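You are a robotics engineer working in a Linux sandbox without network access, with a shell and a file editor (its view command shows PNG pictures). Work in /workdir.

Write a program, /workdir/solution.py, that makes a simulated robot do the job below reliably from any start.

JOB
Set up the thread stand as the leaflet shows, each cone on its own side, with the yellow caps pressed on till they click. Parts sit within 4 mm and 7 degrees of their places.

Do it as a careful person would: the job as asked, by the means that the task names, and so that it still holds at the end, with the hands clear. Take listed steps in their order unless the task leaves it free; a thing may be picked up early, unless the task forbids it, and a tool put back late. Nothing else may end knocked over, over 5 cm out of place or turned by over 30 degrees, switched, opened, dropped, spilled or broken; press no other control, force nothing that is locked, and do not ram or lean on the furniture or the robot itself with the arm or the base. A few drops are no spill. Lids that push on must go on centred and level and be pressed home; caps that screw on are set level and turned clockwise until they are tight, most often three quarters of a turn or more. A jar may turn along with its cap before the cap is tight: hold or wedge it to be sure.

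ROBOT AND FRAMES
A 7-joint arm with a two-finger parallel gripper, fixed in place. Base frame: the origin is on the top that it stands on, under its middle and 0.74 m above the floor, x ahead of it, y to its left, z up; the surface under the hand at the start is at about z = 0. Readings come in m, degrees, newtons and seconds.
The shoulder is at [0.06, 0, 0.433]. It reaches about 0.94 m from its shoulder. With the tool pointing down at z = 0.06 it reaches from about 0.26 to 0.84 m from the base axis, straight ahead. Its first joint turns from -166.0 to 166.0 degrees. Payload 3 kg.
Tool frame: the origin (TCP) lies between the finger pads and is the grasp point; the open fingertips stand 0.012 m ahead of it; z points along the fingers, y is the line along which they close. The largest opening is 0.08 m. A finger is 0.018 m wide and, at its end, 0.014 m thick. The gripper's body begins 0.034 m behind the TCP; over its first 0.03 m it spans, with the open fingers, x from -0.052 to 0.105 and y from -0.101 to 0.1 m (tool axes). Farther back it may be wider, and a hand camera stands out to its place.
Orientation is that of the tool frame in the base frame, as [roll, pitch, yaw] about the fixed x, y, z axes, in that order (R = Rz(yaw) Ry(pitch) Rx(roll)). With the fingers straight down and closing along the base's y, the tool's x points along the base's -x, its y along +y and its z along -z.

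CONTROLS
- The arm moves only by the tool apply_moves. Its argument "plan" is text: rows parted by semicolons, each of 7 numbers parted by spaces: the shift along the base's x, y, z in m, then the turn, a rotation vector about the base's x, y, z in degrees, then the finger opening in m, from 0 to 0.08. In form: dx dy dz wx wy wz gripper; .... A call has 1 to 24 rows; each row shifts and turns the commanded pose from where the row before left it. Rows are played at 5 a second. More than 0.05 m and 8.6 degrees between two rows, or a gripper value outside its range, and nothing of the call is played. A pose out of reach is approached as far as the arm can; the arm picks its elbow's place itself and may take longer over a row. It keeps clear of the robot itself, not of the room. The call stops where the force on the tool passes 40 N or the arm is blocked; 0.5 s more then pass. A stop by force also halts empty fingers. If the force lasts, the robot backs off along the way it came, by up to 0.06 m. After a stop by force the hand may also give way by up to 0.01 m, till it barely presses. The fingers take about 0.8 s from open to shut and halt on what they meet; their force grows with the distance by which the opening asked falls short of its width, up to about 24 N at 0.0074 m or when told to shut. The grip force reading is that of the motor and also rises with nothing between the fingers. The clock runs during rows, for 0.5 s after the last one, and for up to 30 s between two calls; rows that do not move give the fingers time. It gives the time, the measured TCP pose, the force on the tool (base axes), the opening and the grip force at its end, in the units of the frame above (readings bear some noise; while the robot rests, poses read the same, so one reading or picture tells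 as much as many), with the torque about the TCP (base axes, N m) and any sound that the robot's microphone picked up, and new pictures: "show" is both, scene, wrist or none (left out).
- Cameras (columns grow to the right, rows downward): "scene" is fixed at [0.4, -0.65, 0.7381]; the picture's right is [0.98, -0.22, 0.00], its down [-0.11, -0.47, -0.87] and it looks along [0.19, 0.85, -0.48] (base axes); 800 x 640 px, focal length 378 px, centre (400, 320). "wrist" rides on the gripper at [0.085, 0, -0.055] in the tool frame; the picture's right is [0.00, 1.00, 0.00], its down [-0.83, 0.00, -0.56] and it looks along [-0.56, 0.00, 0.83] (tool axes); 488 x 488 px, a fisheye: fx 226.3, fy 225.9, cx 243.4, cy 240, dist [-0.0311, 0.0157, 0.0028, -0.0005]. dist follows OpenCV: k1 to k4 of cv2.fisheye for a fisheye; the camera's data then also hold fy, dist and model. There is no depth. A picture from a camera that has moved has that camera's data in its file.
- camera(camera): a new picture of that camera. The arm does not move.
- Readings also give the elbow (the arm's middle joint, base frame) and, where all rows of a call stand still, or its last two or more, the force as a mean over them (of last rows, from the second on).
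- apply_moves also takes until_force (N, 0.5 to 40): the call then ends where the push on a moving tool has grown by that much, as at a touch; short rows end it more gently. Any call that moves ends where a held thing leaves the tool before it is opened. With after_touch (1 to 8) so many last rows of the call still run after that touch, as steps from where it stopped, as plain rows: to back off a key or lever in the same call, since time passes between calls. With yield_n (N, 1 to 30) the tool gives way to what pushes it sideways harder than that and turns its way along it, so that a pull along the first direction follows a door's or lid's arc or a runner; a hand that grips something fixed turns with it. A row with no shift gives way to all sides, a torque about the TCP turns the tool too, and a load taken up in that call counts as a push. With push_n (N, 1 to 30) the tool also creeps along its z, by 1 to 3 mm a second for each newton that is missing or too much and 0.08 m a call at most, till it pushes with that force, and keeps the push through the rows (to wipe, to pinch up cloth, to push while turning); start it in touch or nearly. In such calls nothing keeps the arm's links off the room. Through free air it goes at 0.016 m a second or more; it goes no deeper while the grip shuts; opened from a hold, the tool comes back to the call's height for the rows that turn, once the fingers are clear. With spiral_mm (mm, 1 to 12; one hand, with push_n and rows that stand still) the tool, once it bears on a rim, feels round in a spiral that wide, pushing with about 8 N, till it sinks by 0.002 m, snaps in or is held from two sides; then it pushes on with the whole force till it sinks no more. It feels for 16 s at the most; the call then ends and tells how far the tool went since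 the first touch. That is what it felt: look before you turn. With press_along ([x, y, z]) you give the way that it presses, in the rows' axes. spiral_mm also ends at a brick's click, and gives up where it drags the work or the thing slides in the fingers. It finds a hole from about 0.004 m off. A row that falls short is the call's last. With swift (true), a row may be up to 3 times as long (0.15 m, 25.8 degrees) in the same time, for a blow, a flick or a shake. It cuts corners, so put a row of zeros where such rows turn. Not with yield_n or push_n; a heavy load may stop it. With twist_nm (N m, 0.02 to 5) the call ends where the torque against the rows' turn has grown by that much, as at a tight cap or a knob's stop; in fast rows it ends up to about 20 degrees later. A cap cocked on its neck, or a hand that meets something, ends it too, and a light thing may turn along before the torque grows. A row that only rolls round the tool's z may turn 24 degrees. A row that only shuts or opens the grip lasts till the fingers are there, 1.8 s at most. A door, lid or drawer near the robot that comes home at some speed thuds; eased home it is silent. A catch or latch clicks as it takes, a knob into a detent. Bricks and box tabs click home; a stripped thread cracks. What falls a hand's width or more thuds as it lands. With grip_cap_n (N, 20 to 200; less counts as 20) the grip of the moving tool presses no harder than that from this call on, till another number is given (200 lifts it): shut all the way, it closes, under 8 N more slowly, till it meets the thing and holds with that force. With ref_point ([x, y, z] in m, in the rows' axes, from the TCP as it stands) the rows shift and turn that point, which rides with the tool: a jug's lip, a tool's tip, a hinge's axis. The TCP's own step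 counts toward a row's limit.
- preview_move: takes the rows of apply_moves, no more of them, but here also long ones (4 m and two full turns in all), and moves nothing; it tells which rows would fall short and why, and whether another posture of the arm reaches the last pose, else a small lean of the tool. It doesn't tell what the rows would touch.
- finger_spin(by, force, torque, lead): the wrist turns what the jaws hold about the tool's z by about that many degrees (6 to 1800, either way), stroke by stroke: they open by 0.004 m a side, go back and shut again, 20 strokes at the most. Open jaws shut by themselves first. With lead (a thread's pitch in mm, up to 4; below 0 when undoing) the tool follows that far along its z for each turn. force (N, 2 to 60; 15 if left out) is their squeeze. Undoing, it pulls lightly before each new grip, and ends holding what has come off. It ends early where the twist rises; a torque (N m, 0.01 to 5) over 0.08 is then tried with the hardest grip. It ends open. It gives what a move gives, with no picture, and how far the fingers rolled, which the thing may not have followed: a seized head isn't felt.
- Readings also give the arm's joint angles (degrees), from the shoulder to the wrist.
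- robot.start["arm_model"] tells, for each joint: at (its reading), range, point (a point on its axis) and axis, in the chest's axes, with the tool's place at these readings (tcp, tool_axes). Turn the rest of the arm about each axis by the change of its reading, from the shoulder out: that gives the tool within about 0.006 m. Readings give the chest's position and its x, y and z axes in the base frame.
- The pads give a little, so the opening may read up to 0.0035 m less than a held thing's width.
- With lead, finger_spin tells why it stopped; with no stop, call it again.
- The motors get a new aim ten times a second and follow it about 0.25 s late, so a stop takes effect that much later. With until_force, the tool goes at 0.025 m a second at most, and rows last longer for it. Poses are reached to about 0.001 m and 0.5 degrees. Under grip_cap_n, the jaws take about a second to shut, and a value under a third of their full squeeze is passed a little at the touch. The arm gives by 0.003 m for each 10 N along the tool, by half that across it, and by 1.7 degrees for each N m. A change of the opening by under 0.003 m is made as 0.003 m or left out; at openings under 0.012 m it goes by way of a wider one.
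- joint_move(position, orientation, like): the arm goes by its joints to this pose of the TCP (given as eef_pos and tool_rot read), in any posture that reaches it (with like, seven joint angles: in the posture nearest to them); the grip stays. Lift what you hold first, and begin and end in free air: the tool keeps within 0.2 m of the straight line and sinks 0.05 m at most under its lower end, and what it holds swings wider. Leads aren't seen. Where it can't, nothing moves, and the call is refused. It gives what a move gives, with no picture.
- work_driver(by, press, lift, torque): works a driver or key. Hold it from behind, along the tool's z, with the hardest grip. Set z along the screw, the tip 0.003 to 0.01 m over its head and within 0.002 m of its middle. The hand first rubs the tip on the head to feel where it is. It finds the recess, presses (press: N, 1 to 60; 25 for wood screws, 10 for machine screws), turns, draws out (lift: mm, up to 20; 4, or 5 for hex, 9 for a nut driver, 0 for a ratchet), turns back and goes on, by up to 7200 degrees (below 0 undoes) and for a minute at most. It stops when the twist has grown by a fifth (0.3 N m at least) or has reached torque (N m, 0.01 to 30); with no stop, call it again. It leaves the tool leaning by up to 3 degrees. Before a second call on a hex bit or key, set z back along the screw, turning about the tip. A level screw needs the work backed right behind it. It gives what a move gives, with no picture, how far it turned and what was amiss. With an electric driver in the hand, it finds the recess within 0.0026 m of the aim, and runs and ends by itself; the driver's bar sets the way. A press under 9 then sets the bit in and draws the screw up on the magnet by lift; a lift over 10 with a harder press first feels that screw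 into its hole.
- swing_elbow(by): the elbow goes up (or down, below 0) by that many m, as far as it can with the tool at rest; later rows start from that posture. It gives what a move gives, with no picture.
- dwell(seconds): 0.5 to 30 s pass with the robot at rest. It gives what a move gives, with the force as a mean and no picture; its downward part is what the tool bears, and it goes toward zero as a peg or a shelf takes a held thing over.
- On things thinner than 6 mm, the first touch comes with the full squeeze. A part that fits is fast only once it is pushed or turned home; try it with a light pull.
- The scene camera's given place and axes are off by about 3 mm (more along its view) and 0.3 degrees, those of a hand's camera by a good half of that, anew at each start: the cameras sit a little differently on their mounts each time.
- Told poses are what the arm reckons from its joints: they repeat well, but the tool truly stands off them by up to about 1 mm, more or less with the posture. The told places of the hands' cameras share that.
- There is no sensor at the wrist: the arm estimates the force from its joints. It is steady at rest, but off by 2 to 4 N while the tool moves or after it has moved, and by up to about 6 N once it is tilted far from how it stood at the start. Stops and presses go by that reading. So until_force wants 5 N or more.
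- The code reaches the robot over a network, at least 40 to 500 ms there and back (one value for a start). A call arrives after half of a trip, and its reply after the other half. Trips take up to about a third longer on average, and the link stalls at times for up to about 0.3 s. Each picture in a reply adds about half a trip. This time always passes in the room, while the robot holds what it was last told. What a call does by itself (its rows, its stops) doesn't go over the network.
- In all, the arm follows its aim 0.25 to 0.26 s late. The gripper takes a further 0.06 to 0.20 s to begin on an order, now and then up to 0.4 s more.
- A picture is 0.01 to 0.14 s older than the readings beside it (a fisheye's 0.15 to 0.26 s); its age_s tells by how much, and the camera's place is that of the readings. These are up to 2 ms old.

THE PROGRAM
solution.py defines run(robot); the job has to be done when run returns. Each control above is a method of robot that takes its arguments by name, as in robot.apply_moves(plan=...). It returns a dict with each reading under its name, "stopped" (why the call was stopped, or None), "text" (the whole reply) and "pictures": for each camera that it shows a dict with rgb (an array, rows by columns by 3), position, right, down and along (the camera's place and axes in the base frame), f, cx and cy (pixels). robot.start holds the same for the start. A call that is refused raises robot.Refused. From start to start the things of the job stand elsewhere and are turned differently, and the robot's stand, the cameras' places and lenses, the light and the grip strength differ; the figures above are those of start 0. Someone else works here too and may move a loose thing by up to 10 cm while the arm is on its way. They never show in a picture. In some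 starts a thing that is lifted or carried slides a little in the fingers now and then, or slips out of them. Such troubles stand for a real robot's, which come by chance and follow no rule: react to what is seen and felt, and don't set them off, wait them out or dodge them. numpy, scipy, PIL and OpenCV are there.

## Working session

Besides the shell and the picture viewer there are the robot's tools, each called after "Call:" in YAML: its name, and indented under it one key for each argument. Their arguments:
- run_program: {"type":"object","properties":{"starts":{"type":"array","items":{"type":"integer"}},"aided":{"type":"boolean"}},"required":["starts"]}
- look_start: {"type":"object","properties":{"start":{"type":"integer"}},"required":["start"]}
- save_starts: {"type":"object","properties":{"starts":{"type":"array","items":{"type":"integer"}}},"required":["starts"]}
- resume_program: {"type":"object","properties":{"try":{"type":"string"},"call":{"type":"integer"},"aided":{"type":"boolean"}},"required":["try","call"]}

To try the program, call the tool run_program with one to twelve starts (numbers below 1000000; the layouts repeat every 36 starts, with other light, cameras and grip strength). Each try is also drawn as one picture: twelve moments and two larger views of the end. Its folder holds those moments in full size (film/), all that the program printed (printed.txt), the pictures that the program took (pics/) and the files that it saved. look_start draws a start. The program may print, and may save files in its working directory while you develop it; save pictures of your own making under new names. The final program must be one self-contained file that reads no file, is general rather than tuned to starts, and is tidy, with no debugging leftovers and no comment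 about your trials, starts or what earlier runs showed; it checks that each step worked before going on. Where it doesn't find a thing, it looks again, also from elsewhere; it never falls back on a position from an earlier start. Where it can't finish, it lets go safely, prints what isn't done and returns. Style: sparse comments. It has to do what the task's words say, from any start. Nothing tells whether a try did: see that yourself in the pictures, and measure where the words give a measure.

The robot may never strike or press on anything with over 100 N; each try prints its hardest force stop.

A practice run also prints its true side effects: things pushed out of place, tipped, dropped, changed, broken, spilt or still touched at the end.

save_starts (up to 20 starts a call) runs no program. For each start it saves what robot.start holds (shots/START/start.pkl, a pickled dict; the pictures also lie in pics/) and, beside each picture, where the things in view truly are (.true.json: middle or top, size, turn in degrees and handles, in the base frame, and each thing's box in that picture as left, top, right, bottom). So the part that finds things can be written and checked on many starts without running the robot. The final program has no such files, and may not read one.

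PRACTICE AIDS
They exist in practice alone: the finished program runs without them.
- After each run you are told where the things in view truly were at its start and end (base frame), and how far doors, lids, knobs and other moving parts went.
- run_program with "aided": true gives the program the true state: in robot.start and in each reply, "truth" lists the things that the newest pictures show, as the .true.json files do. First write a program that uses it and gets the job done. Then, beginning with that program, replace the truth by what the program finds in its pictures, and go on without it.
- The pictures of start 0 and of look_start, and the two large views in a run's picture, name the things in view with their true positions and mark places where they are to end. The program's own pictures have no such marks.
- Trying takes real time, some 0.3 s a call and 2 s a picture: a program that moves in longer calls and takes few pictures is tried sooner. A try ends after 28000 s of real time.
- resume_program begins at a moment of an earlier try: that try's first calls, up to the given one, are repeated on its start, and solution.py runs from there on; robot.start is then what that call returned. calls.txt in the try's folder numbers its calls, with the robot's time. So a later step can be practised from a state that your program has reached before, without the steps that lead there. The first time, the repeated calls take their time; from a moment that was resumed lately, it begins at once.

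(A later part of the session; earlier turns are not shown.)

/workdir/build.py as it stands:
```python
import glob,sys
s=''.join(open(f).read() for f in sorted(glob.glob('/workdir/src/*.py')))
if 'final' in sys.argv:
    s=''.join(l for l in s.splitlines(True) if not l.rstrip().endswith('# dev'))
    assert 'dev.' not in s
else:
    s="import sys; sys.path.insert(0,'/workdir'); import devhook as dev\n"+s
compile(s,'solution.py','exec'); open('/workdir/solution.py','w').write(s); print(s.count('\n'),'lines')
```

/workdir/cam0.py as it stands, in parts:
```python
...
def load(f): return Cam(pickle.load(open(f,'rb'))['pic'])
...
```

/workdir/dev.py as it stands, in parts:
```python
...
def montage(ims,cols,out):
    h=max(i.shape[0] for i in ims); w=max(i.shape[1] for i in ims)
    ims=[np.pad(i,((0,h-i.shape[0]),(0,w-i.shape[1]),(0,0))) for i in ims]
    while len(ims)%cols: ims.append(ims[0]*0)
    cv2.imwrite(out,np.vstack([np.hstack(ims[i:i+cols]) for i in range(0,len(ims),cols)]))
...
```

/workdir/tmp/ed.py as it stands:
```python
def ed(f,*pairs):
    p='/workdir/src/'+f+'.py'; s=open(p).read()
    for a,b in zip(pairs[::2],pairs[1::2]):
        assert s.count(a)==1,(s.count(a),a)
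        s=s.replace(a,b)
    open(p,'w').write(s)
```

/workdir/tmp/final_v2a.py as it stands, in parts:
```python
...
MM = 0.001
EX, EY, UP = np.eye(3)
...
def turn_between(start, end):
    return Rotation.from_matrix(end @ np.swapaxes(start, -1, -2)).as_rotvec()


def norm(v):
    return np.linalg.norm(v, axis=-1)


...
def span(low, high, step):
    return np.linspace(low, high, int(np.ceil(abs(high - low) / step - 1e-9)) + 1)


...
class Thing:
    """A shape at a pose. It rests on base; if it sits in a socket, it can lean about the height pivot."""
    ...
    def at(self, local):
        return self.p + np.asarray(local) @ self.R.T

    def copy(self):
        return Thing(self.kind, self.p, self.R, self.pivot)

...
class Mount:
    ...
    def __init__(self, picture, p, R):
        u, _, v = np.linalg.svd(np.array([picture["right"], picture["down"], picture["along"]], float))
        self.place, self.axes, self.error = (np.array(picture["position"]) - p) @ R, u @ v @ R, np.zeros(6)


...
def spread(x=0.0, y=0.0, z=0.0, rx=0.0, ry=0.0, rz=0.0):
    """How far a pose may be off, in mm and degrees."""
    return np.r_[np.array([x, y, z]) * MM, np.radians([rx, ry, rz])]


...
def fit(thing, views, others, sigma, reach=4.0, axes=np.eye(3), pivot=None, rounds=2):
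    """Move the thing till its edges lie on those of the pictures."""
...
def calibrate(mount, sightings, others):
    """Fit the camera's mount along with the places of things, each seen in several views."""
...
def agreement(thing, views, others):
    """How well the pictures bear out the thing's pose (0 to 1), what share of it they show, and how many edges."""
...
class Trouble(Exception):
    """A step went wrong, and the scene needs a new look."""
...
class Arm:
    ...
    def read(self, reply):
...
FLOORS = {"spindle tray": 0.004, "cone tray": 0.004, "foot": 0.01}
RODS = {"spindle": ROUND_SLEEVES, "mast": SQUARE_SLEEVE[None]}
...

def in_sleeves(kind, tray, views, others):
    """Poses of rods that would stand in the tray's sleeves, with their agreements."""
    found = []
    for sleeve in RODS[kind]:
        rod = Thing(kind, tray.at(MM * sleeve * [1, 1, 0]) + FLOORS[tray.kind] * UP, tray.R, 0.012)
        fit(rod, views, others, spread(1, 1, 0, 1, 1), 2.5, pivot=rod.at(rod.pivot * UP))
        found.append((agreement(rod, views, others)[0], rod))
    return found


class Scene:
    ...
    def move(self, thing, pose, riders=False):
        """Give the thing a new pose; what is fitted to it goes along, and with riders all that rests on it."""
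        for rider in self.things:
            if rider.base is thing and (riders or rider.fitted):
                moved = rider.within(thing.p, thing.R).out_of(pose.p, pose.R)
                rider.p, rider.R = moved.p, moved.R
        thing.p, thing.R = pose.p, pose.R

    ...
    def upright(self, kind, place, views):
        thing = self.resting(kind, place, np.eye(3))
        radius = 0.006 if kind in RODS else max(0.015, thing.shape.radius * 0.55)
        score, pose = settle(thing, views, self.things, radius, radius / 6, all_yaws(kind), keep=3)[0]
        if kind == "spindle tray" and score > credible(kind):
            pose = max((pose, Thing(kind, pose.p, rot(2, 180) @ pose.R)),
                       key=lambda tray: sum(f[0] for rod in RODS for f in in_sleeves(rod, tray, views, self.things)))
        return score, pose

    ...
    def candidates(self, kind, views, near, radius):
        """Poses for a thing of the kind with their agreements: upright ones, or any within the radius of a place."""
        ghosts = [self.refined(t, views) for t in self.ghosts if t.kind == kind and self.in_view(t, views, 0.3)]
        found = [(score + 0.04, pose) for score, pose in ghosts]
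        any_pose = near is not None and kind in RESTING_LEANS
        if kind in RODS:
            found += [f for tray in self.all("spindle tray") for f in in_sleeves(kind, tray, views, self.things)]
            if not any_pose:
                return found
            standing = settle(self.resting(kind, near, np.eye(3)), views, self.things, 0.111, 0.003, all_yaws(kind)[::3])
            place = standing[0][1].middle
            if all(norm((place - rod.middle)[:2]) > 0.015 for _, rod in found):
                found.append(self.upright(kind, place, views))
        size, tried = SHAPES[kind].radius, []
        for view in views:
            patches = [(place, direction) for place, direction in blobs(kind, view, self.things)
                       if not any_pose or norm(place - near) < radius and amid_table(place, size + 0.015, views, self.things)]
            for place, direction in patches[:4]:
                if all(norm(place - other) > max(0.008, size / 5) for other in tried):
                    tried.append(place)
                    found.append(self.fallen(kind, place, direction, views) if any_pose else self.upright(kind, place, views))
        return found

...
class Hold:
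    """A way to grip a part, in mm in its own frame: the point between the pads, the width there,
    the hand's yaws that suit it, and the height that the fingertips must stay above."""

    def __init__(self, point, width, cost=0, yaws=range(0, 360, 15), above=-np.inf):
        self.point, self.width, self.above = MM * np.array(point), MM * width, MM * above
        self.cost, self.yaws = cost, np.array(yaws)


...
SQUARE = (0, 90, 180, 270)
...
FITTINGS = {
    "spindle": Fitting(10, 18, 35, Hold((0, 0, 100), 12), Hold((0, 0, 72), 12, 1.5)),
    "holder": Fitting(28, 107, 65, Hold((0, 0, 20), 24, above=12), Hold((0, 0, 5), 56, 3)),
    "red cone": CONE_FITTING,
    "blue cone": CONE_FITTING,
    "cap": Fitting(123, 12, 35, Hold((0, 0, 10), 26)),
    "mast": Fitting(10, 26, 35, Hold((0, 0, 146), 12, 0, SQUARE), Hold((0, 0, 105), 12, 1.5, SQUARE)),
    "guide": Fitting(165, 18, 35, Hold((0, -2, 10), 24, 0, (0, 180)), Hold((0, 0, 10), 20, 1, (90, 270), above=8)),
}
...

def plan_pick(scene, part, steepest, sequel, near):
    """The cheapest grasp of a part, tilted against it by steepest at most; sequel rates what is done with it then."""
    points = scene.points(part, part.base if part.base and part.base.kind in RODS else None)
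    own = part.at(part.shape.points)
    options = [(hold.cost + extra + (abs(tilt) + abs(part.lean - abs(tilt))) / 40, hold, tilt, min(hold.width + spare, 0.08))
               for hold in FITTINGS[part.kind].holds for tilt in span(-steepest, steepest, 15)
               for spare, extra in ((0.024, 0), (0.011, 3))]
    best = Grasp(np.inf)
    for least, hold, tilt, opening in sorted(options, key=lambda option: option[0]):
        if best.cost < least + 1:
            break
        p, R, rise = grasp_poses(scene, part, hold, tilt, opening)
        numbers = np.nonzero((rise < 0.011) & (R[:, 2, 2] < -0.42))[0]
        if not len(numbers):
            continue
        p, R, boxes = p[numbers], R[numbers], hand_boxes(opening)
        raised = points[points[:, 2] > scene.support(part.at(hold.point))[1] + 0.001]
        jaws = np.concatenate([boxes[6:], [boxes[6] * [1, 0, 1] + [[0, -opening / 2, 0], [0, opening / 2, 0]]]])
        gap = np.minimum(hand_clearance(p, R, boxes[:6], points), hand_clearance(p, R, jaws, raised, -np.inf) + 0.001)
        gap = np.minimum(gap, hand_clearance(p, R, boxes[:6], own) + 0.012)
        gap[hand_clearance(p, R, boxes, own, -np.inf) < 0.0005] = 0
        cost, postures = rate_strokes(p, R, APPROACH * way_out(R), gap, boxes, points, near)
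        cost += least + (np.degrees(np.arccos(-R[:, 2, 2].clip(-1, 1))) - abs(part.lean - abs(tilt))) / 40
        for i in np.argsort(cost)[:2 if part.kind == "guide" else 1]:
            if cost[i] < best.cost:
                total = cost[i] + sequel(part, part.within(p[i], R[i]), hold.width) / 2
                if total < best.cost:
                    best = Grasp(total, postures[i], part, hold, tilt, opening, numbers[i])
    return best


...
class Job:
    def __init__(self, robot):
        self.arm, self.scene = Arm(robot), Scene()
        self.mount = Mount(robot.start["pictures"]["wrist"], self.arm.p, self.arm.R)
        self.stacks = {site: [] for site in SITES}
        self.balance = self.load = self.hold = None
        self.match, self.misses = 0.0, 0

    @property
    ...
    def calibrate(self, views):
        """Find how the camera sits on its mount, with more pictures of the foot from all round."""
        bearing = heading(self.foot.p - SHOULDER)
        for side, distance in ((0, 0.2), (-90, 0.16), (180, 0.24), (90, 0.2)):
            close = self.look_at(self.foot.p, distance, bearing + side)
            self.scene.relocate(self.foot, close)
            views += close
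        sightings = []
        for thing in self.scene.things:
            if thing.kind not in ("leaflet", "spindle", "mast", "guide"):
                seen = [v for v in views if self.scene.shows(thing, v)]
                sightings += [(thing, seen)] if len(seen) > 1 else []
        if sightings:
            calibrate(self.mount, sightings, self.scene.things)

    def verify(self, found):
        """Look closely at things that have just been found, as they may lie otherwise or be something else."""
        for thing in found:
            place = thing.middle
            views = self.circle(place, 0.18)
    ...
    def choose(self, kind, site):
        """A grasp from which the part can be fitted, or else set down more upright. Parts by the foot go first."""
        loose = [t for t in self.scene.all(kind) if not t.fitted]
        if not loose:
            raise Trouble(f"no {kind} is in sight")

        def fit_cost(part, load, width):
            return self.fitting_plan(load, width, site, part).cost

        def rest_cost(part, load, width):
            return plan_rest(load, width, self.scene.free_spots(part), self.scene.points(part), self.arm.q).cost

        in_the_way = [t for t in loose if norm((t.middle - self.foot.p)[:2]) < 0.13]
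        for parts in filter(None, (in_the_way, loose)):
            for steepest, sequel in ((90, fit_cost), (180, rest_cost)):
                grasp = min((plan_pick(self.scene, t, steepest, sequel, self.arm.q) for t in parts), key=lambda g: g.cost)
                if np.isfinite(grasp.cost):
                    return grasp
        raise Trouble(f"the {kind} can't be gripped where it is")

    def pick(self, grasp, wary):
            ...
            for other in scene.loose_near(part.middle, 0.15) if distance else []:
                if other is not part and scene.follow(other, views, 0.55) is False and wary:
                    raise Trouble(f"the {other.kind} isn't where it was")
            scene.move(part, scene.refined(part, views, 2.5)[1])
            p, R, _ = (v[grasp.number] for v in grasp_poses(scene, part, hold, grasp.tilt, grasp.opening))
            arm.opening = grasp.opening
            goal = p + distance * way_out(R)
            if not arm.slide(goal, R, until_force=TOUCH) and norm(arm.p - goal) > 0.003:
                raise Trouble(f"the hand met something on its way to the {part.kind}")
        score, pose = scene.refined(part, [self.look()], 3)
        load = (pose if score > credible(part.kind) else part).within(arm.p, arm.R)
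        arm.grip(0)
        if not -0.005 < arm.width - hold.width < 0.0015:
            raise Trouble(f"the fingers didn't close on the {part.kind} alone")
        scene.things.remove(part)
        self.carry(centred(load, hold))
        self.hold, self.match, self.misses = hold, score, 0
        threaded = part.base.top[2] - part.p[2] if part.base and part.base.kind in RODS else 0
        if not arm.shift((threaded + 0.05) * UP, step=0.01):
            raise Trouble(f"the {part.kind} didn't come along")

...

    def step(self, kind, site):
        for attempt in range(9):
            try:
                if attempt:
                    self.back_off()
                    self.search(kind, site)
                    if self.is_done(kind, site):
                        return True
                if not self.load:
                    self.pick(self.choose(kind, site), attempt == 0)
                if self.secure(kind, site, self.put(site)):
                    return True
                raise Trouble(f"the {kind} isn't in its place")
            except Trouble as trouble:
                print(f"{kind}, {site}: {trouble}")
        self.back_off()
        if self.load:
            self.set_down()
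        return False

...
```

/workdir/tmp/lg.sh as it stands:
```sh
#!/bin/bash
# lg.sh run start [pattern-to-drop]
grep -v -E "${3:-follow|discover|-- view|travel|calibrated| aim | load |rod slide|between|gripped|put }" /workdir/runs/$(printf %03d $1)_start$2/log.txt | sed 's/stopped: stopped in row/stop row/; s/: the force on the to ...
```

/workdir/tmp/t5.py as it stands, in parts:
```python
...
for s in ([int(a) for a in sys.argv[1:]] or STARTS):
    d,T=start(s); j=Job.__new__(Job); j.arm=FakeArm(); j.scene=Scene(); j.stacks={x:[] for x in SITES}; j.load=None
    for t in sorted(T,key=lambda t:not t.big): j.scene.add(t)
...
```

View /workdir/tmp/m.png

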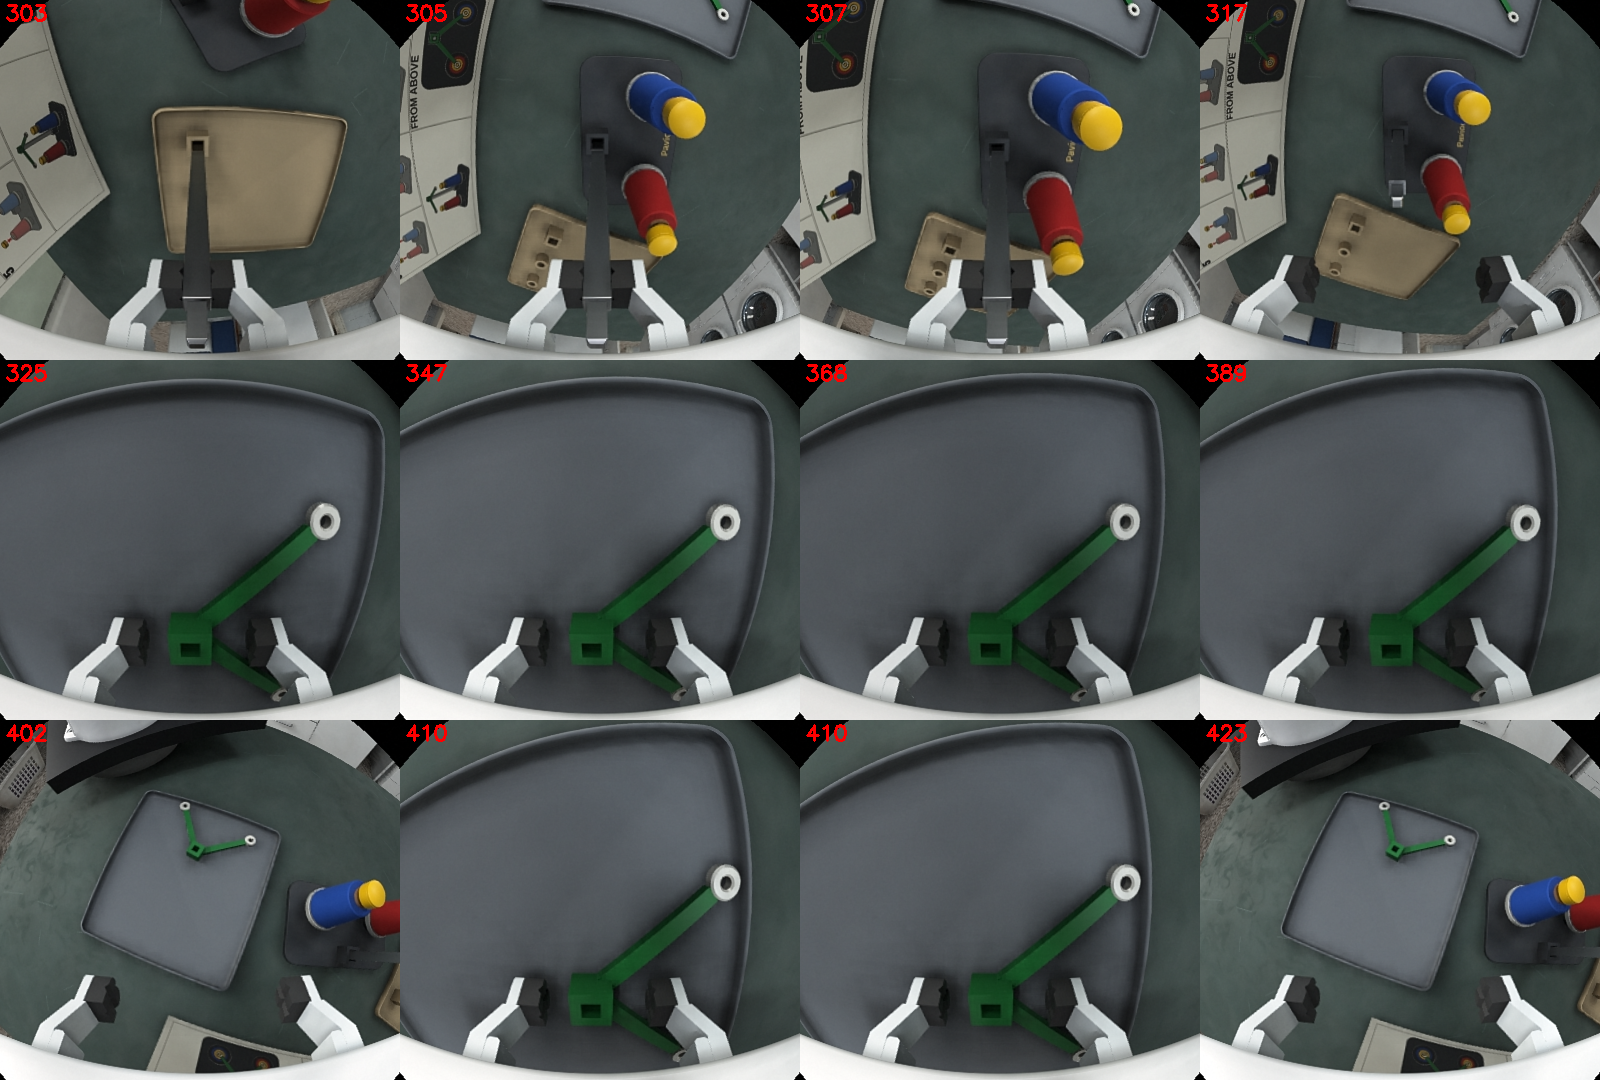

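```bash
cd /workdir; sed -n 178,215p runs/017_start42/calls.txt | awk '{printf "%s:%s:%s ",$1,$2,substr($4,1,1)}'; python3 - <<'E'
import cv2,glob,numpy as np,json
exec(open('dev.py').read())
fs=sorted(glob.glob('runs/017_start42/pics/*_wrist.png'))
sel=[156,184,186,188,206,209,211,220,223,232,237,268]
ims=[]
nums=[int(os.path.basename(f)[:3]) for f in fs]
for n in sel:
    i=int(np.argmin(abs(np.array(nums)-n))); im=cv2.imread(fs[i])[10:400,44:444].copy(); cv2.putText(im,str(nums[i]),(5,20),0,.7,(0,0,255),2); ims.append(im)
    print(nums[i],json.load(open(fs[i][:-4]+'.json')).get('position'))
montage(ims,4,'tmp/m.png')
E
```

```text
178:302.1:a 179:303.1:a 180:304.0:a 181:305.1:a 182:307.0:a 183:308.1:a 184:309.3:a 185:312.6:j 186:313.5:a 187:315.6:j 188:319.4:j 189:320.3:a 190:326.1:j 191:326.9:a 192:332.4:j 193:333.8:j 194:334.7:a 195:337.9:j 196:338.7:a 197:341.8:j 198:342.8:a 199:346.2:a 200:348.2:j 201:349.1:a 202:352.6:a 203:353.4:a 204:356.1:a 205:356.9:a 206:358.4:a 207:360.0:a 208:360.9:a 209:363.1:j 210:366.9:j 211:368.2:j 212:369.1:a 213:371.0:a 214:371.9:a 215:373.0:a 156 [0.4577, -0.0891, 0.2097]
184 [0.4656, -0.0846, 0.2347]
186 [0.4659, -0.0838, 0.1692]
188 [0.466, -0.0839, 0.125]
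206 [0.4907, 0.083, 0.2483]
209 [0.3231, -0.0044, 0.183]
211 [0.3231, -0.0043, 0.1175]
220 [0.2984, -0.0293, 0.2967]
223 [0.4987, 0.0246, 0.2961]
232 [0.3469, -0.0633, 0.1789]
237 [0.2808, 0.0633, 0.1825]
268 [0.3391, 0.0079, 0.1828]
```

View /workdir/tmp/m.png

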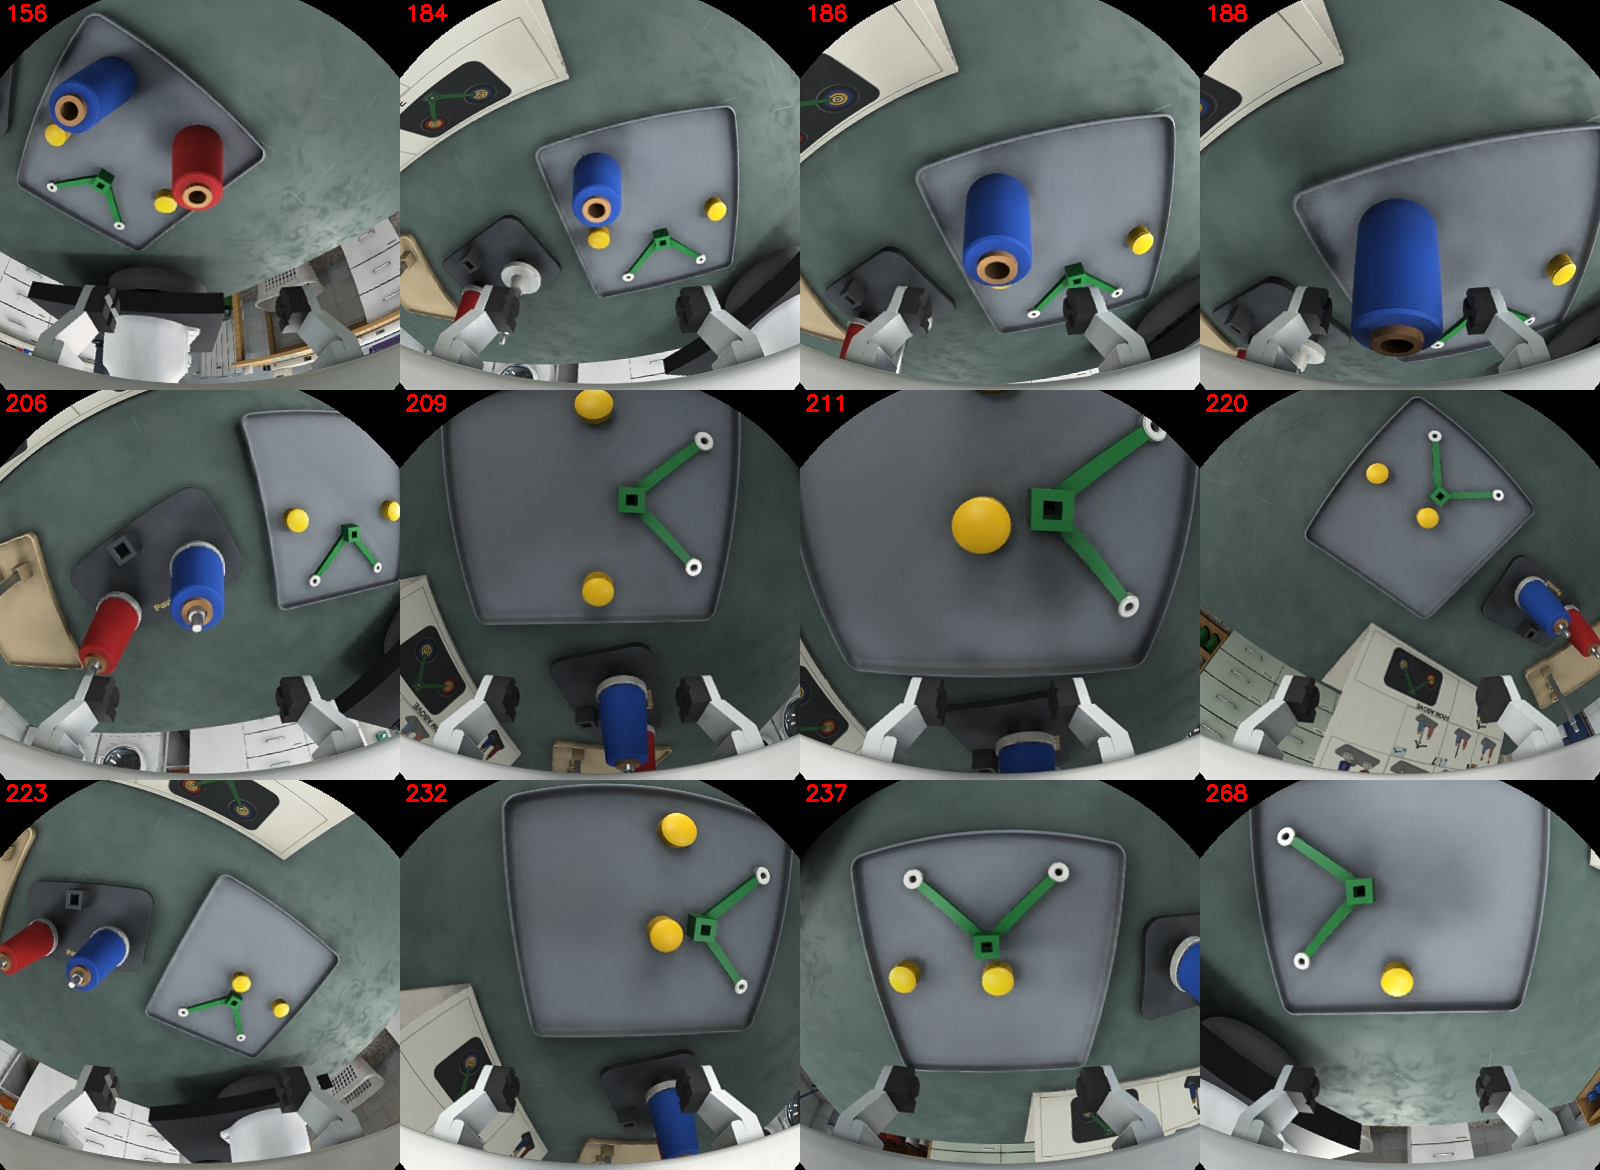

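```bash
cd /workdir; python3 - <<'E'
exec(open('/workdir/tmp/ed.py').read())
ed('f_plan','''    the hand's yaws that suit it, and the height that the fingertips must stay above."""

    def __init__(self, point, width, cost=0, yaws=range(0, 360, 15), above=-np.inf):
        self.point, self.width, self.above = MM * np.array(point), MM * width, MM * above
        self.cost, self.yaws = cost, np.array(yaws)
''','''    the hand's yaws and greatest tilt that suit it, and the height that the fingertips must stay above."""

    def __init__(self, point, width, cost=0, yaws=range(0, 360, 15), tilt=180, above=-np.inf):
        self.point, self.width, self.above = MM * np.array(point), MM * width, MM * above
        self.cost, self.yaws, self.tilt = cost, np.array(yaws), tilt
''',
'''Hold((0, -2, 10), 24, 0, (0, 180)), Hold((0, 0, 10), 20, 1, (90, 270), above=8)),''',
'''Hold((0, -2, 10), 24, 0, (0, 180), tilt=0), Hold((0, 0, 10), 20, 1, SQUARE, above=7.5)),''',
'''def plan_pick(scene, part, steepest, sequel, near):
    """The cheapest grasp of a part, tilted against it by steepest at most; sequel rates what is done with it then."""
''','''def plan_pick(scene, part, steepest, sequel, near, failed):
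    """The cheapest grasp of a part, tilted against it by steepest at most and unlike the tool orientations
    that have failed; sequel rates what is done with the part then."""
''',
'''               for hold in FITTINGS[part.kind].holds for tilt in span(-steepest, steepest, 15)
''','''               for hold in FITTINGS[part.kind].holds for tilt in span(-steepest, steepest, 15) if abs(tilt) <= hold.tilt
''',
'''        for i in np.argsort(cost)[:2 if''','''        cost += sum(3 * (norm(turn_between(other, R)) < 0.4) for other in failed)
        for i in np.argsort(cost)[:2 if''')
ed('g_job','''        self.match, self.misses = 0.0, 0
''','''        self.match, self.misses, self.failed_grasps = 0.0, 0, []
''',
'''                grasp = min((plan_pick(self.scene, t, steepest, sequel, self.arm.q) for t in parts), key=lambda g: g.cost)
''','''                grasps = [plan_pick(self.scene, t, steepest, sequel, self.arm.q, self.failed_grasps) for t in parts]
                grasp = min(grasps, key=lambda g: g.cost)
''',
'''                raise Trouble(f"the hand met something''','''                self.failed_grasps.append(R)
                raise Trouble(f"the hand met something''',
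'''            raise Trouble(f"the fingers didn't close''','''            self.failed_grasps.append(R)
            raise Trouble(f"the fingers didn't close''',
'''    def step(self, kind, site):
''','''    def step(self, kind, site):
        self.failed_grasps = []
''',
'''            calibrate(self.mount, sightings, self.scene.things)
''','''            calibrate(self.mount, sightings, self.scene.things)
        for rod in self.scene.things:
            if rod.pivot is not None and rod.base is not None:
                upright = min(in_sleeves(rod.kind, rod.base), key=lambda other: norm(other.p - rod.p))
                self.scene.move(rod, upright)
''')
ed('e_scene','''def in_sleeves(kind, tray, views, others):
    """Poses of rods that would stand in the tray's sleeves, with their agreements."""
    found = []
    for sleeve in RODS[kind]:
        rod = Thing(kind, tray.at(MM * sleeve * [1, 1, 0]) + FLOORS[tray.kind] * UP, tray.R, 0.012)
        fit(rod, views, others, spread(1, 1, 0, 1, 1), 2.5, pivot=rod.at(rod.pivot * UP))
        found.append((agreement(rod, views, others)[0], rod))
    return found
''','''def in_sleeves(kind, tray):
    """Poses of rods that would stand in the tray's sleeves."""
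    return [Thing(kind, tray.at(MM * s * [1, 1, 0]) + FLOORS[tray.kind] * UP, tray.R, 0.012) for s in RODS[kind]]


def rods_in_sleeves(kind, tray, views, others):
    """These poses fitted to the views, with their agreements."""
    rods = in_sleeves(kind, tray)
    for rod in rods:
        fit(rod, views, others, spread(1, 1, 0, 1, 1), 2.5, pivot=rod.at(rod.pivot * UP))
    return [(agreement(rod, views, others)[0], rod) for rod in rods]
''',
'''for rod in RODS for f in in_sleeves(rod,''','''for rod in RODS for f in rods_in_sleeves(rod,''',
'''for f in in_sleeves(kind, tray, views, self.things)]''','''for f in rods_in_sleeves(kind, tray, views, self.things)]''')
E
sed -i 's/j.load=None$/j.load=None; j.failed_grasps=[]/' tmp/t5.py; python3 tmp/t5.py 0 6 7 30 | cut -c1-200; python3 build.py; echo '{"spindle":1,"holder":1,"red cone":1,"cap":1,"mast":1,"guide":1}' > sabotage.json
```

```text
0 missing ['spindle tray']
0 sp:0/0.3/23 sp:0/0.3/33 ho:0/0.2/22 ho:0/0.3/13 re:0/1.2/13 bl:0/0.6/11 ca:15/1.8/12 ca:0/2.5/33 ma:0/0.1/11 gu:15*/3.4/23 3s
6 sp:0/0.2/13 sp:-15/1.1/32 ho:0/0.2/33 ho:0/0.6/13 re:-15/1.4/13 bl:0/0.4/12 ca:0/0.8/12 ca:0/2.8/33 ma:0/0.1/11 gu:0/2.3/33 4s
7 missing ['leaflet', 'cone tray']
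7 sp:0/0.3/13 sp:-30/2.5/33 ho:0/0.3/33 ho:-15/1.1/12 re:-15/1.5/12 bl:0/0.5/12 ca:0/1.2/13 ca:30/2.3/22 ma:0/0.1/11 gu:30*/2.9/13 4s
30 sp:0/0.3/22 sp:0/0.2/33 ho:0/0.2/22 ho:0/0.2/12 re:15/1.5/12 bl:0/1.1/11 ca:15/1.8/12 ca:45/3.5/33 ma:0/0.1/11 gu:30*/3.2/23 4s
1805 lines
```

Call:
run_program:
  starts: [4,6]
  aided: true

```text
start 4: the program ran to its end; ended at 357 s after 207 calls; force stops 0; side effects: ts holder1 is still touched; picture: runs/019_start4/film.png
truly, at the start (base frame, m): thread stand foot middle [0.258, -0.414, 0.018], turned -114.0 degrees; cone spindle middle [0.36, -0.063, 0.067], turned -92.0 degrees; cone holder middle [0.245, -0.079, 0.018], turned -92.0 degrees; red thread cone middle [0.344, -0.726, 0.044], turned -83.0 degrees; cone spindle middle [0.358, -0.133, 0.067], turned -92.0 degrees; cone holder middle [0.241, -0.179, 0.018], turned -92.0 degrees; blue thread cone middle [0.331, -0.617, 0.044], turned -83.0 degrees; guide mast middle [0.355, -0.203, 0.091], turned -92.0 degrees; thread guide middle [0.211, -0.687, 0.013], turned -83.0 degrees; spindle cap middle [0.254, -0.606, 0.013], turned -83.0 degrees; spindle cap middle [0.272, -0.755, 0.013], turned -83.0 degrees; spindle tray middle [0.288, -0.13, 0.014], turned -92.0 degrees; thread cone tray middle [0.268, -0.68, 0.007], turned -83.0 degrees; thread stand leaflet middle [0.555, -0.432, 0.133], turned -88.0 degrees
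truly, at the end (base frame, m): thread stand foot middle [0.258, -0.414, 0.018], turned -114.0 degrees; cone spindle middle [0.264, -0.356, 0.073], turned 115.0 degrees; cone holder middle [0.264, -0.356, 0.042], turned -117.0 degrees; red thread cone middle [0.344, -0.726, 0.044], turned -83.0 degrees; cone spindle middle [0.219, -0.456, 0.073], turned -175.0 degrees; cone holder middle [0.241, -0.179, 0.141], turned -92.0 degrees; blue thread cone middle [0.331, -0.617, 0.044], turned -83.0 degrees; guide mast middle [0.355, -0.203, 0.091], turned -92.0 degrees; thread guide middle [0.211, -0.687, 0.013], turned -83.0 degrees; spindle cap middle [0.254, -0.606, 0.013], turned -83.0 degrees; spindle cap middle [0.272, -0.755, 0.013], turned -83.0 degrees; spindle tray middle [0.288, -0.13, 0.014], turned -92.0 degrees; thread stand leaflet middle [0.555, -0.432, 0.133], turned -88.0 degrees
spindle, left: dropped on purpose
holder, left: dropped on purpose
holder, right: there is no free way for the arm
holder, right: there is no free way for the arm
holder, right: there is no free way for the arm
holder, right: the arm refused a move (it found no way there; nothing moved)
holder, right: the arm refused a move (it found no way there; nothing moved)
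holder, right: the arm refused a move (it found no way there; nothing moved)
holder, right: the arm refused a move (it found no way there; nothing moved)
holder, right: the arm refused a move (it found no way there; nothing moved)
holder, right: the arm refused a move (it found no way there; nothing moved)
Stopped: the arm refused a move (it found no way there; nothing moved)
Not fitted: holder (right), red cone (left), blue cone (right), cap (left), cap (right), mast (back), guide (back)

start 6: the program ran to its end; ended at 955 s after 475 calls; force stops 0; side effects: none; picture: runs/019_start6/film.png
truly, at the start (base frame, m): thread stand foot middle [0.49, 0.195, 0.018], turned -120.0 degrees; cone spindle middle [0.779, 0.355, 0.067], turned -146.0 degrees; cone holder middle [0.697, 0.439, 0.018], turned -146.0 degrees; red thread cone middle [0.347, -0.091, 0.044], turned -134.0 degrees; cone spindle middle [0.721, 0.316, 0.067], turned -146.0 degrees; cone holder middle [0.615, 0.383, 0.018], turned -146.0 degrees; blue thread cone middle [0.423, -0.012, 0.044], turned -134.0 degrees; guide mast middle [0.663, 0.277, 0.091], turned -146.0 degrees; thread guide middle [0.293, 0.037, 0.013], turned -134.0 degrees; spindle cap middle [0.383, 0.055, 0.013], turned -134.0 degrees; spindle cap middle [0.279, -0.054, 0.013], turned -134.0 degrees; spindle tray middle [0.681, 0.374, 0.014], turned -146.0 degrees; thread cone tray middle [0.335, -0.003, 0.007], turned -134.0 degrees; thread stand leaflet middle [0.713, -0.004, 0.133], turned -134.0 degrees
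truly, at the end (base frame, m): thread stand foot middle [0.49, 0.195, 0.018], turned -120.0 degrees; cone holder middle [0.502, 0.251, 0.042], turned -175.0 degrees; red thread cone middle [0.569, 0.025, 0.022], turned 6.0 degrees; cone spindle middle [0.502, 0.251, 0.073], turned -33.0 degrees; cone holder middle [0.448, 0.156, 0.042], turned -175.0 degrees; blue thread cone middle [0.449, 0.157, 0.078], turned -134.0 degrees; guide mast middle [0.511, 0.221, 0.016], turned 166.0 degrees; thread guide middle [0.292, 0.038, 0.013], turned -134.0 degrees; spindle cap middle [0.337, 0.006, 0.013], turned 6.0 degrees; spindle cap middle [0.449, 0.157, 0.132], turned -89.0 degrees; thread stand leaflet middle [0.714, -0.004, 0.133], turned -134.0 degrees; thread cone tray middle [0.335, -0.003, 0.007], turned -134.0 degrees; spindle tray middle [0.681, 0.374, 0.014], turned -146.0 degrees
spindle, left: dropped on purpose
holder, left: dropped on purpose
red cone, left: the red cone isn't where it was
red cone, left: dropped on purpose
red cone, left: the red cone can't be gripped where it is
red cone, left: the red cone can't be gripped where it is
red cone, left: the red cone can't be gripped where it is
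red cone, left: the red cone can't be gripped where it is
red cone, left: the red cone can't be gripped where it is
red cone, left: the red cone can't be gripped where it is
red cone, left: the red cone can't be gripped where it is
cap, right: dropped on purpose
mast, back: dropped on purpose
mast, back: the mast can't be gripped where it is
mast, back: the mast can't be gripped where it is
mast, back: the mast can't be gripped where it is
mast, back: the mast can't be gripped where it is
mast, back: the mast can't be gripped where it is
mast, back: the mast can't be gripped where it is
mast, back: the mast can't be gripped where it is
mast, back: the mast can't be gripped where it is
Not fitted: red cone (left), cap (left), mast (back), guide (back)
```

```bash
cd /workdir; tmp/lg.sh 19 4 'follow.*[0-9] *$|discover.*False|-- view|calibrated| aim | load |rod slide|between|stop row|held' | cut -c1-140 | head -90
```

```text
   2.0 c1 travel 1 [-60. -10.  -0. 123.  -0.  67.  -0.]
   5.4 c3 travel 1 [-20. -10.  -0. 123.  -0.  67.  -0.]
   8.4 c5 travel 1 [ 20. -10.   0. 123.   0.  67.   0.]
  11.3 c7 travel 1 [ 60. -10.   0. 123.   0.  67.   0.]
  14.2 c9    discover spindle tray 0.83 at 289 -129 14 lean 0.0 True
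  14.2 c9    discover cone tray 0.61 at 270 -679 7 lean 0.0 True
  14.2 c9    discover foot 0.58 err   2.5   0.6   0.5 yaw -0.3 lean 0.0/0 True
  14.2 c9    discover red cone 0.68 err   1.1   3.5   0.0 lean 0.0/0 True
  14.2 c9    discover blue cone 0.64 err   1.3   3.0   0.0 lean 0.0/0 True
  14.2 c9    discover holder 0.82 err   1.0   1.8   0.1 lean 0.0/0 True
  14.2 c9    discover holder 0.82 err   1.9   1.3   0.1 lean 0.0/0 True
  14.2 c9    discover cap 0.65 err   2.1   3.7  -0.5 lean 0.0/0 True
  14.2 c9    discover cap 0.60 err   1.6   5.1  -0.5 lean 0.0/0 True
  14.2 c9    discover guide 0.54 err   1.6   5.6  -0.5 yaw -0.9 lean 0.0/0 True
  14.2 c9    discover spindle 0.30 err   0.7   2.4  -0.5 lean 0.6/0 True
  14.2 c9    discover spindle 0.25 err   1.3   1.0  -0.5 lean 0.9/0 True
  14.2 c9    discover mast 0.36 err   2.0   0.9  -0.5 yaw  0.0 lean 0.6/0 True
  14.2 c9 travel 1 [ 80. -24.  -0. 136.  -0.  68.  -0.]
  24.4 c11 travel 1 [ 40. -24.  -0. 136.  -0.  68.  -0.]
  27.4 c13 travel 1 [  0. -24.   0. 136.   0.  68.   0.]
  30.4 c15 travel 1 [-40. -24.   0. 136.   0.  68.   0.]
  33.2 c17 travel 1 [-80. -24.   0. 136.   0.  68.   0.]
  36.3 c19    discover leaflet 0.75 at 555 -432 132 lean 0.0 True
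  36.3 c19 travel 1 [-73.  35.   0.  95.  -0.  50. -13.]
  41.6 c21 travel 1 [-91. -36.  74. 161.  54.  44.  36.]
  45.9 c23 travel 1 [ -64.   23.   -0.  145.    0.   13. -180.]
  53.0 c25 travel 1 [-61.  30.   0. 141.  -0.   9. -87.]
  57.1 c27 travel 1 [-64.  16.  -0. 146.   0.  18.  -0.]
  61.0 c29 travel 1 [-66.  23.   0. 143.  -0.  14.  89.]
  65.1 c31 mount [ 2.06 -0.68 -1.52  0.12 -0.05 -0.19]
  65.1 c31 pick spindle cost 1.41 tilt 15.0 hold [  0.   0. 100.] 0.036000000000000004 lean 0
  67.9 c32 travel 2 [-15.  -6.   8. 163. -13.  36. -24.]
  82.4 c40 gripped 0.0119 in tool [-25.9   0.4  96.7]
  84.9 c42 put spindle left cost 0.11
  84.9 c42 travel 3 [-60.  15.   0. 144.  -9.  35. -12.]
  89.8 c45    SOUND heard: thud
  90.9 c46 DROP spindle [0.354, -0.293, 0.261]
  90.9 c46 TROUBLE dropped on purpose [ 0.354 -0.293  0.261]
  93.4 c48 travel 1 [-48.  -5.  -0. 158.  -0.  27. -41.]
  95.6 c50 travel 1 [ -47.    3.    0.  148.   -0.   29. -159.]
 100.3 c52 travel 1 [-40.  -2.   0. 154.  -0.  28.  87.]
 107.9 c54    on site spindle 0.04 err -73.6  -5.9  53.1 lean 1.0/90 -3.4
 107.9 c54    discover spindle 0.68 err  -0.6  -0.7  -0.3 lean 90.0/90 True
 107.9 c54 travel 1 [-54.  23.  -0. 144.   0.  13.  73.]
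 113.3 c56 travel 1 [-51.  24.  -0. 142.   0.  14. -28.]
 117.6 c58 travel 1 [ -51.   21.   -0.  148.    0.   10. -164.]
 122.6 c60    discover spindle 0.57 err   0.3   0.8  -0.3 lean 90.0/90 True
 122.6 c60 pick spindle cost 3.67 tilt 75.0 hold [  0.   0. 100.] 0.036000000000000004 lean 90
 126.4 c61 travel 1 [ -53.   26.   -5.  134.   27.   33. -149.]
 137.9 c68 gripped 0.0112 in tool [-90.    1.   33.8]
 140.4 c70 put spindle left cost 0.32
 140.4 c70 travel 2 [-58.  53.   0.  91.  -4. 111.  -2.]
 153.5 c77 peck [0. 0. 0.] 10.4 of 18 [2.8 3.3 2.5]
 155.0 c78    stop row 3 (touch)
 155.0 c78 down -0.6 short 0 [1.7 4.  3.3]
 161.8 c84    on site spindle 0.50 err   0.3   0.6  -1.2 lean 0.2/0 -0.7
 161.8 c84 pick spindle cost 1.51 tilt 15.0 hold [  0.   0. 100.] 0.036000000000000004 lean 0
 162.9 c85 travel 2 [-27.  -5.   8. 163. -24.  31. -40.]
 176.9 c93 gripped 0.0119 in tool [-25.4   0.3  97. ]
 179.4 c95 put spindle right cost 0.13
 179.4 c95 travel 2 [-70.  23.   0. 130. -12.  40. -20.]
 189.7 c102 peck [0. 0. 0.] 10.3 of 18 [-0.2 -1.1  2.2]
 191.1 c103    stop row 3 (touch)
 191.1 c103 down 0.1 short 0 [-0.4  0.1  2.4]
 198.2 c109    on site spindle 0.58 err   0.3   0.8  -1.8 lean 0.6/0 -1.3
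 198.2 c109 pick holder cost 2.41 tilt 30.0 hold [ 0.  0. 20.] 0.048 lean 0
 199.4 c110 travel 3 [-20.   9.  -4. 165.   6.  37.  -0.]
 214.4 c119 gripped 0.0238 in tool [-13.3  -0.1  23.7]
 216.9 c121 put holder left cost 0.14
 216.9 c121 travel 2 [-63.  13.  -1. 134.  12.  62.  13.]
 220.3 c123    SOUND heard: thud
 221.6 c124 DROP holder [0.255, -0.081, 0.224]
 221.6 c124 TROUBLE dropped on purpose [ 0.255 -0.081  0.224]
 223.9 c126 travel 1 [ 47. -80. -21. 171. -21.  88.  53.]
 227.4 c128 travel 1 [-60.   7.   1. 150.  22.  61.  13.]
 232.1 c130 travel 2 [  7.  11.  -0. 145. -17.  63. -11.]
 236.8 c133    discover holder 0.78 err  -0.2  -0.1   0.3 lean 0.0/0 True
 236.8 c133 travel 3 [ 57.  54. -63. 162.  82.  59. -53.]
 253.1 c137 travel 3 [  87.   50.  -46.  163.  114.   20. -169.]
 261.4 c141 travel 1 [ 88.  53. -69. 166. 100.  50. -35.]
 266.4 c143    discover holder 0.77 err  -0.2   0.1   0.3 lean 0.0/0 True
 266.4 c143 pick holder cost 2.46 tilt 30.0 hold [ 0.  0. 20.] 0.048 lean 0
 270.1 c144 travel 1 [ 68.  28. -63. 164.  31.  38. -44.]
 282.6 c151 gripped 0.023 in tool [-13.3   0.3  23. ]
 285.1 c153 put holder left cost 0.27
 285.1 c153 travel 3 [ 14.  23. -65. 140.   1.  53. -45.]
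 299.5 c161 peck [0. 0. 0.] 99.1 of 107 [0.2 1.2 2.6]
 302.6 c162 down 43.9 short 44 [1.3 2.4 3.2]
 309.6 c168    on site holder 0.95 err  -0.1   0.7  -0.5 lean 0.3/0 -0.5
 309.6 c168 pick holder cost 2.94 tilt 0.0 hold [ 0.  0. 20.] 0.048 lean 0
```

```bash
cd /workdir; tmp/lg.sh 19 6 'follow.*[0-9] *$|discover.*False|travel|calibrated| aim | load |rod slide|between|stop row|held|-- view|peck \[0. 0|down |put ' | cut -c1-140 | head -90
```

```text
  19.5 c9    discover leaflet 0.73 at 712 -4 132 lean 0.0 True
  19.5 c9    discover spindle tray 0.79 at 681 373 14 lean 0.0 True
  19.5 c9    discover cone tray 0.69 at 335 -3 7 lean 0.0 True
  19.5 c9    discover foot 0.63 err  -0.6  -1.7   0.5 yaw  0.6 lean 0.0/0 True
  19.5 c9    discover red cone 0.85 err  -0.1  -0.8   0.0 lean 0.0/0 True
  19.5 c9    discover blue cone 0.76 err  -0.0  -0.5   0.0 lean 0.0/0 True
  19.5 c9    discover holder 0.72 err  -0.2  -0.7   0.1 lean 0.0/0 True
  19.5 c9    discover holder 0.70 err   0.9  -0.1   0.1 lean 0.0/0 True
  19.5 c9    discover cap 0.88 err  -0.4  -0.7  -0.5 lean 0.0/0 True
  19.5 c9    discover cap 0.83 err  -0.1  -0.3  -0.5 lean 0.0/0 True
  19.5 c9    discover guide 0.56 err  -0.3  -0.6  -0.5 yaw  0.7 lean 0.0/0 True
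  19.5 c9    discover spindle 0.30 err  -1.7  -0.9  -0.5 lean 0.4/0 True
  19.5 c9    discover spindle 0.29 err  -0.9  -1.6  -0.5 lean 0.2/0 True
  19.5 c9    discover mast 0.56 err  -0.8  -1.0  -0.5 yaw -0.0 lean 0.2/0 True
  59.2 c22 mount [-0.04 -0.87 -1.92 -0.14 -0.05 -0.05]
  59.2 c22 pick spindle cost 0.31 tilt 0.0 hold [  0.   0. 100.] 0.036000000000000004 lean 0
  78.1 c32 gripped 0.0119 in tool [  0.1   0.6 100. ]
  88.2 c38    SOUND heard: thud
  89.5 c39 DROP spindle [0.505, 0.253, 0.22]
  89.5 c39 TROUBLE dropped on purpose [0.505 0.253 0.22 ]
 106.6 c47    on site spindle 0.05 err  67.4  27.4  50.4 lean 0.7/105 -3.1
 106.6 c47    discover spindle 0.49 err  -0.3   0.3   1.5 lean 104.5/105 True
 121.3 c53    discover spindle 0.50 err   0.1   1.0   1.5 lean 104.5/105 True
 121.3 c53 pick spindle cost 6.7 tilt 90.0 hold [ 0.  0. 72.] 0.036000000000000004 lean 105
 140.9 c61 gripped 0.0105 in tool [-71.4   3.5   7.1]
 157.9 c72    stop row 3 (touch)
 165.8 c78    on site spindle 0.39 err   0.1  -0.5  -1.7 lean 0.2/0 -1.2
 165.8 c78 pick spindle cost 1.18 tilt -15.0 hold [  0.   0. 100.] 0.036000000000000004 lean 0
 182.9 c87 gripped 0.0119 in tool [25.9  0.1 97.1]
 201.4 c97    stop row 3 (touch)
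 209.1 c103    on site spindle 0.59 err  -0.8  -0.2  -0.2 lean 0.8/0 0.3
 209.1 c103 pick holder cost 0.26 tilt 0.0 hold [ 0.  0. 20.] 0.048 lean 0
 224.8 c112 gripped 0.0238 in tool [-0.1 -0.3 23.7]
 232.2 c117    SOUND heard: thud
 233.6 c118 DROP holder [0.548, 0.295, 0.234]
 233.6 c118 TROUBLE dropped on purpose [0.548 0.295 0.234]
 250.6 c128    on site holder 0.04 err -63.6 -61.8  20.6 lean 0.3/18 0.6
 250.6 c128    discover holder 0.75 err  -1.2   0.3   0.5 lean 18.6/18 True
 276.7 c136    discover holder 0.79 err  -0.5   0.5   0.5 lean 18.6/18 True
 276.7 c136 pick holder cost 0.58 tilt 0.0 hold [ 0.  0. 20.] 0.048 lean 0
 295.8 c144 gripped 0.0238 in tool [ 0.1 -0.7 24.3]
 322.7 c160    on site holder 0.85 err  -0.1   0.1   1.3 lean 0.5/0 1.3
 322.7 c160 pick holder cost 1.58 tilt -15.0 hold [ 0.  0. 20.] 0.048 lean 19
 339.8 c169 gripped 0.0224 in tool [ 7.1 -0.  25.2]
 366.9 c186    on site holder 0.72 err  -0.0   0.3   0.1 lean 0.6/0 0.1
 366.9 c186 pick red cone cost 1.23 tilt -15.0 hold [ 0.  0. 66.] 0.066 lean 0
 376.1 c191    MOVED red thread cone [0.347, -0.091, 0.044] -134.0 -> [0.358, 0.005, 0.044] -135.0 tilt 0 tcp [ 0.353 -0.091 
 376.1 c191    follow red cone 0.00 err -10.2 -96.8  -0.0 lean 0.0/0 DOUBT
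 376.1 c191 TROUBLE the red cone isn't where it was [ 0.353 -0.091  0.115]
 396.8 c203    follow red cone 0.02 err -12.7 -93.2  -0.0 lean 0.0/0 DOUBT
 396.8 c203    discover red cone 0.86 err  -0.1   0.4   0.1 lean 0.0/0 True
 421.4 c211    discover red cone 0.90 err   0.1   0.4   0.1 lean 0.0/0 True
 421.4 c211 pick red cone cost 1.59 tilt -15.0 hold [ 0.  0. 66.] 0.066 lean 0
 444.1 c219 gripped 0.0401 in tool [16.6  0.7 63.5]
 451.7 c224    SOUND heard: thud
 453.1 c225 DROP red cone [0.43, 0.093, 0.226]
 453.1 c225 TROUBLE dropped on purpose [0.43  0.093 0.226]
 468.6 c233    discover red cone 0.73 err  -0.2   0.3   0.7 lean 95.0/95 True
 488.8 c239    discover red cone 0.81 err  -0.3   0.4   0.7 lean 95.0/95 True
 488.8 c239 TROUBLE the red cone can't be gripped where it is [0.551 0.025 0.134]
 513.9 c251 TROUBLE the red cone can't be gripped where it is [0.534 0.055 0.242]
 529.2 c259 TROUBLE the red cone can't be gripped where it is [0.569 0.055 0.242]
 544.7 c267 TROUBLE the red cone can't be gripped where it is [0.552 0.085 0.241]
 560.1 c275 TROUBLE the red cone can't be gripped where it is [0.586 0.085 0.241]
 575.7 c283 TROUBLE the red cone can't be gripped where it is [0.569 0.115 0.242]
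 591.2 c291 TROUBLE the red cone can't be gripped where it is [0.604 0.115 0.242]
 594.3 c293 pick blue cone cost 0.41 tilt 0.0 hold [ 0.  0. 66.] 0.066 lean 0
 609.0 c301 gripped 0.0401 in tool [ 0.4 -0.7 65.8]
 628.7 c311    stop row 19 (touch)
 636.4 c317    on site blue cone 0.75 err   0.2  -0.4   1.0 lean 0.3/0 1.0
 636.4 c317 pick cap cost 0.73 tilt 0.0 hold [ 0.  0. 10.] 0.05 lean 0
 651.6 c325 gripped 0.0255 in tool [ 0.3  0.2 13.7]
 658.9 c330    SOUND heard: thud
 660.2 c331 DROP cap [0.422, 0.106, 0.163]
 660.2 c331 TROUBLE dropped on purpose [0.422 0.106 0.163]
 683.5 c343    on site cap 0.03 err 112.9 149.3 118.9 lean 0.3/180 0.4
 683.5 c343    discover cap 0.87 err  -0.1  -0.4  -0.4 lean 0.0/180 True
 701.7 c351    discover cap 0.88 err  -0.2  -0.1  -0.4 lean 0.0/180 True
 701.7 c351 pick cap cost 2.75 tilt 0.0 hold [ 0.  0. 10.] 0.05 lean 0
 717.7 c359 gripped 0.0255 in tool [ 0.5 -0.  13.6]
 739.5 c370    SOUND heard: snap
 739.5 c370 pressed 135.2 [-1.8  2.1 21.5] 1
 748.3 c377    on site cap 0.87 err   0.1  -0.3  -0.5 lean 1.3/1 0.0
 748.3 c377 pick mast cost 0.18 tilt 0.0 hold [  0.   0. 146.] 0.036000000000000004 lean 0
 762.8 c385 gripped 0.0119 in tool [ 1.000e-01 -3.000e-01  1.458e+02]
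 770.4 c390 DROP mast [0.57, 0.206, 0.215]
 770.4 c390 TROUBLE dropped on purpose [0.57  0.206 0.215]
 793.1 c402    on site mast 0.08 err  13.9 -45.2  83.5 yaw -17.6 lean 0.7/90 3.0
 793.1 c402    discover mast 0.75 err   0.2   0.6   3.9 yaw 11.5 lean 90.6/90 True
 821.0 c411    discover mast 0.74 err  -1.2   1.1   3.9 yaw 11.6 lean 90.6/90 True
```

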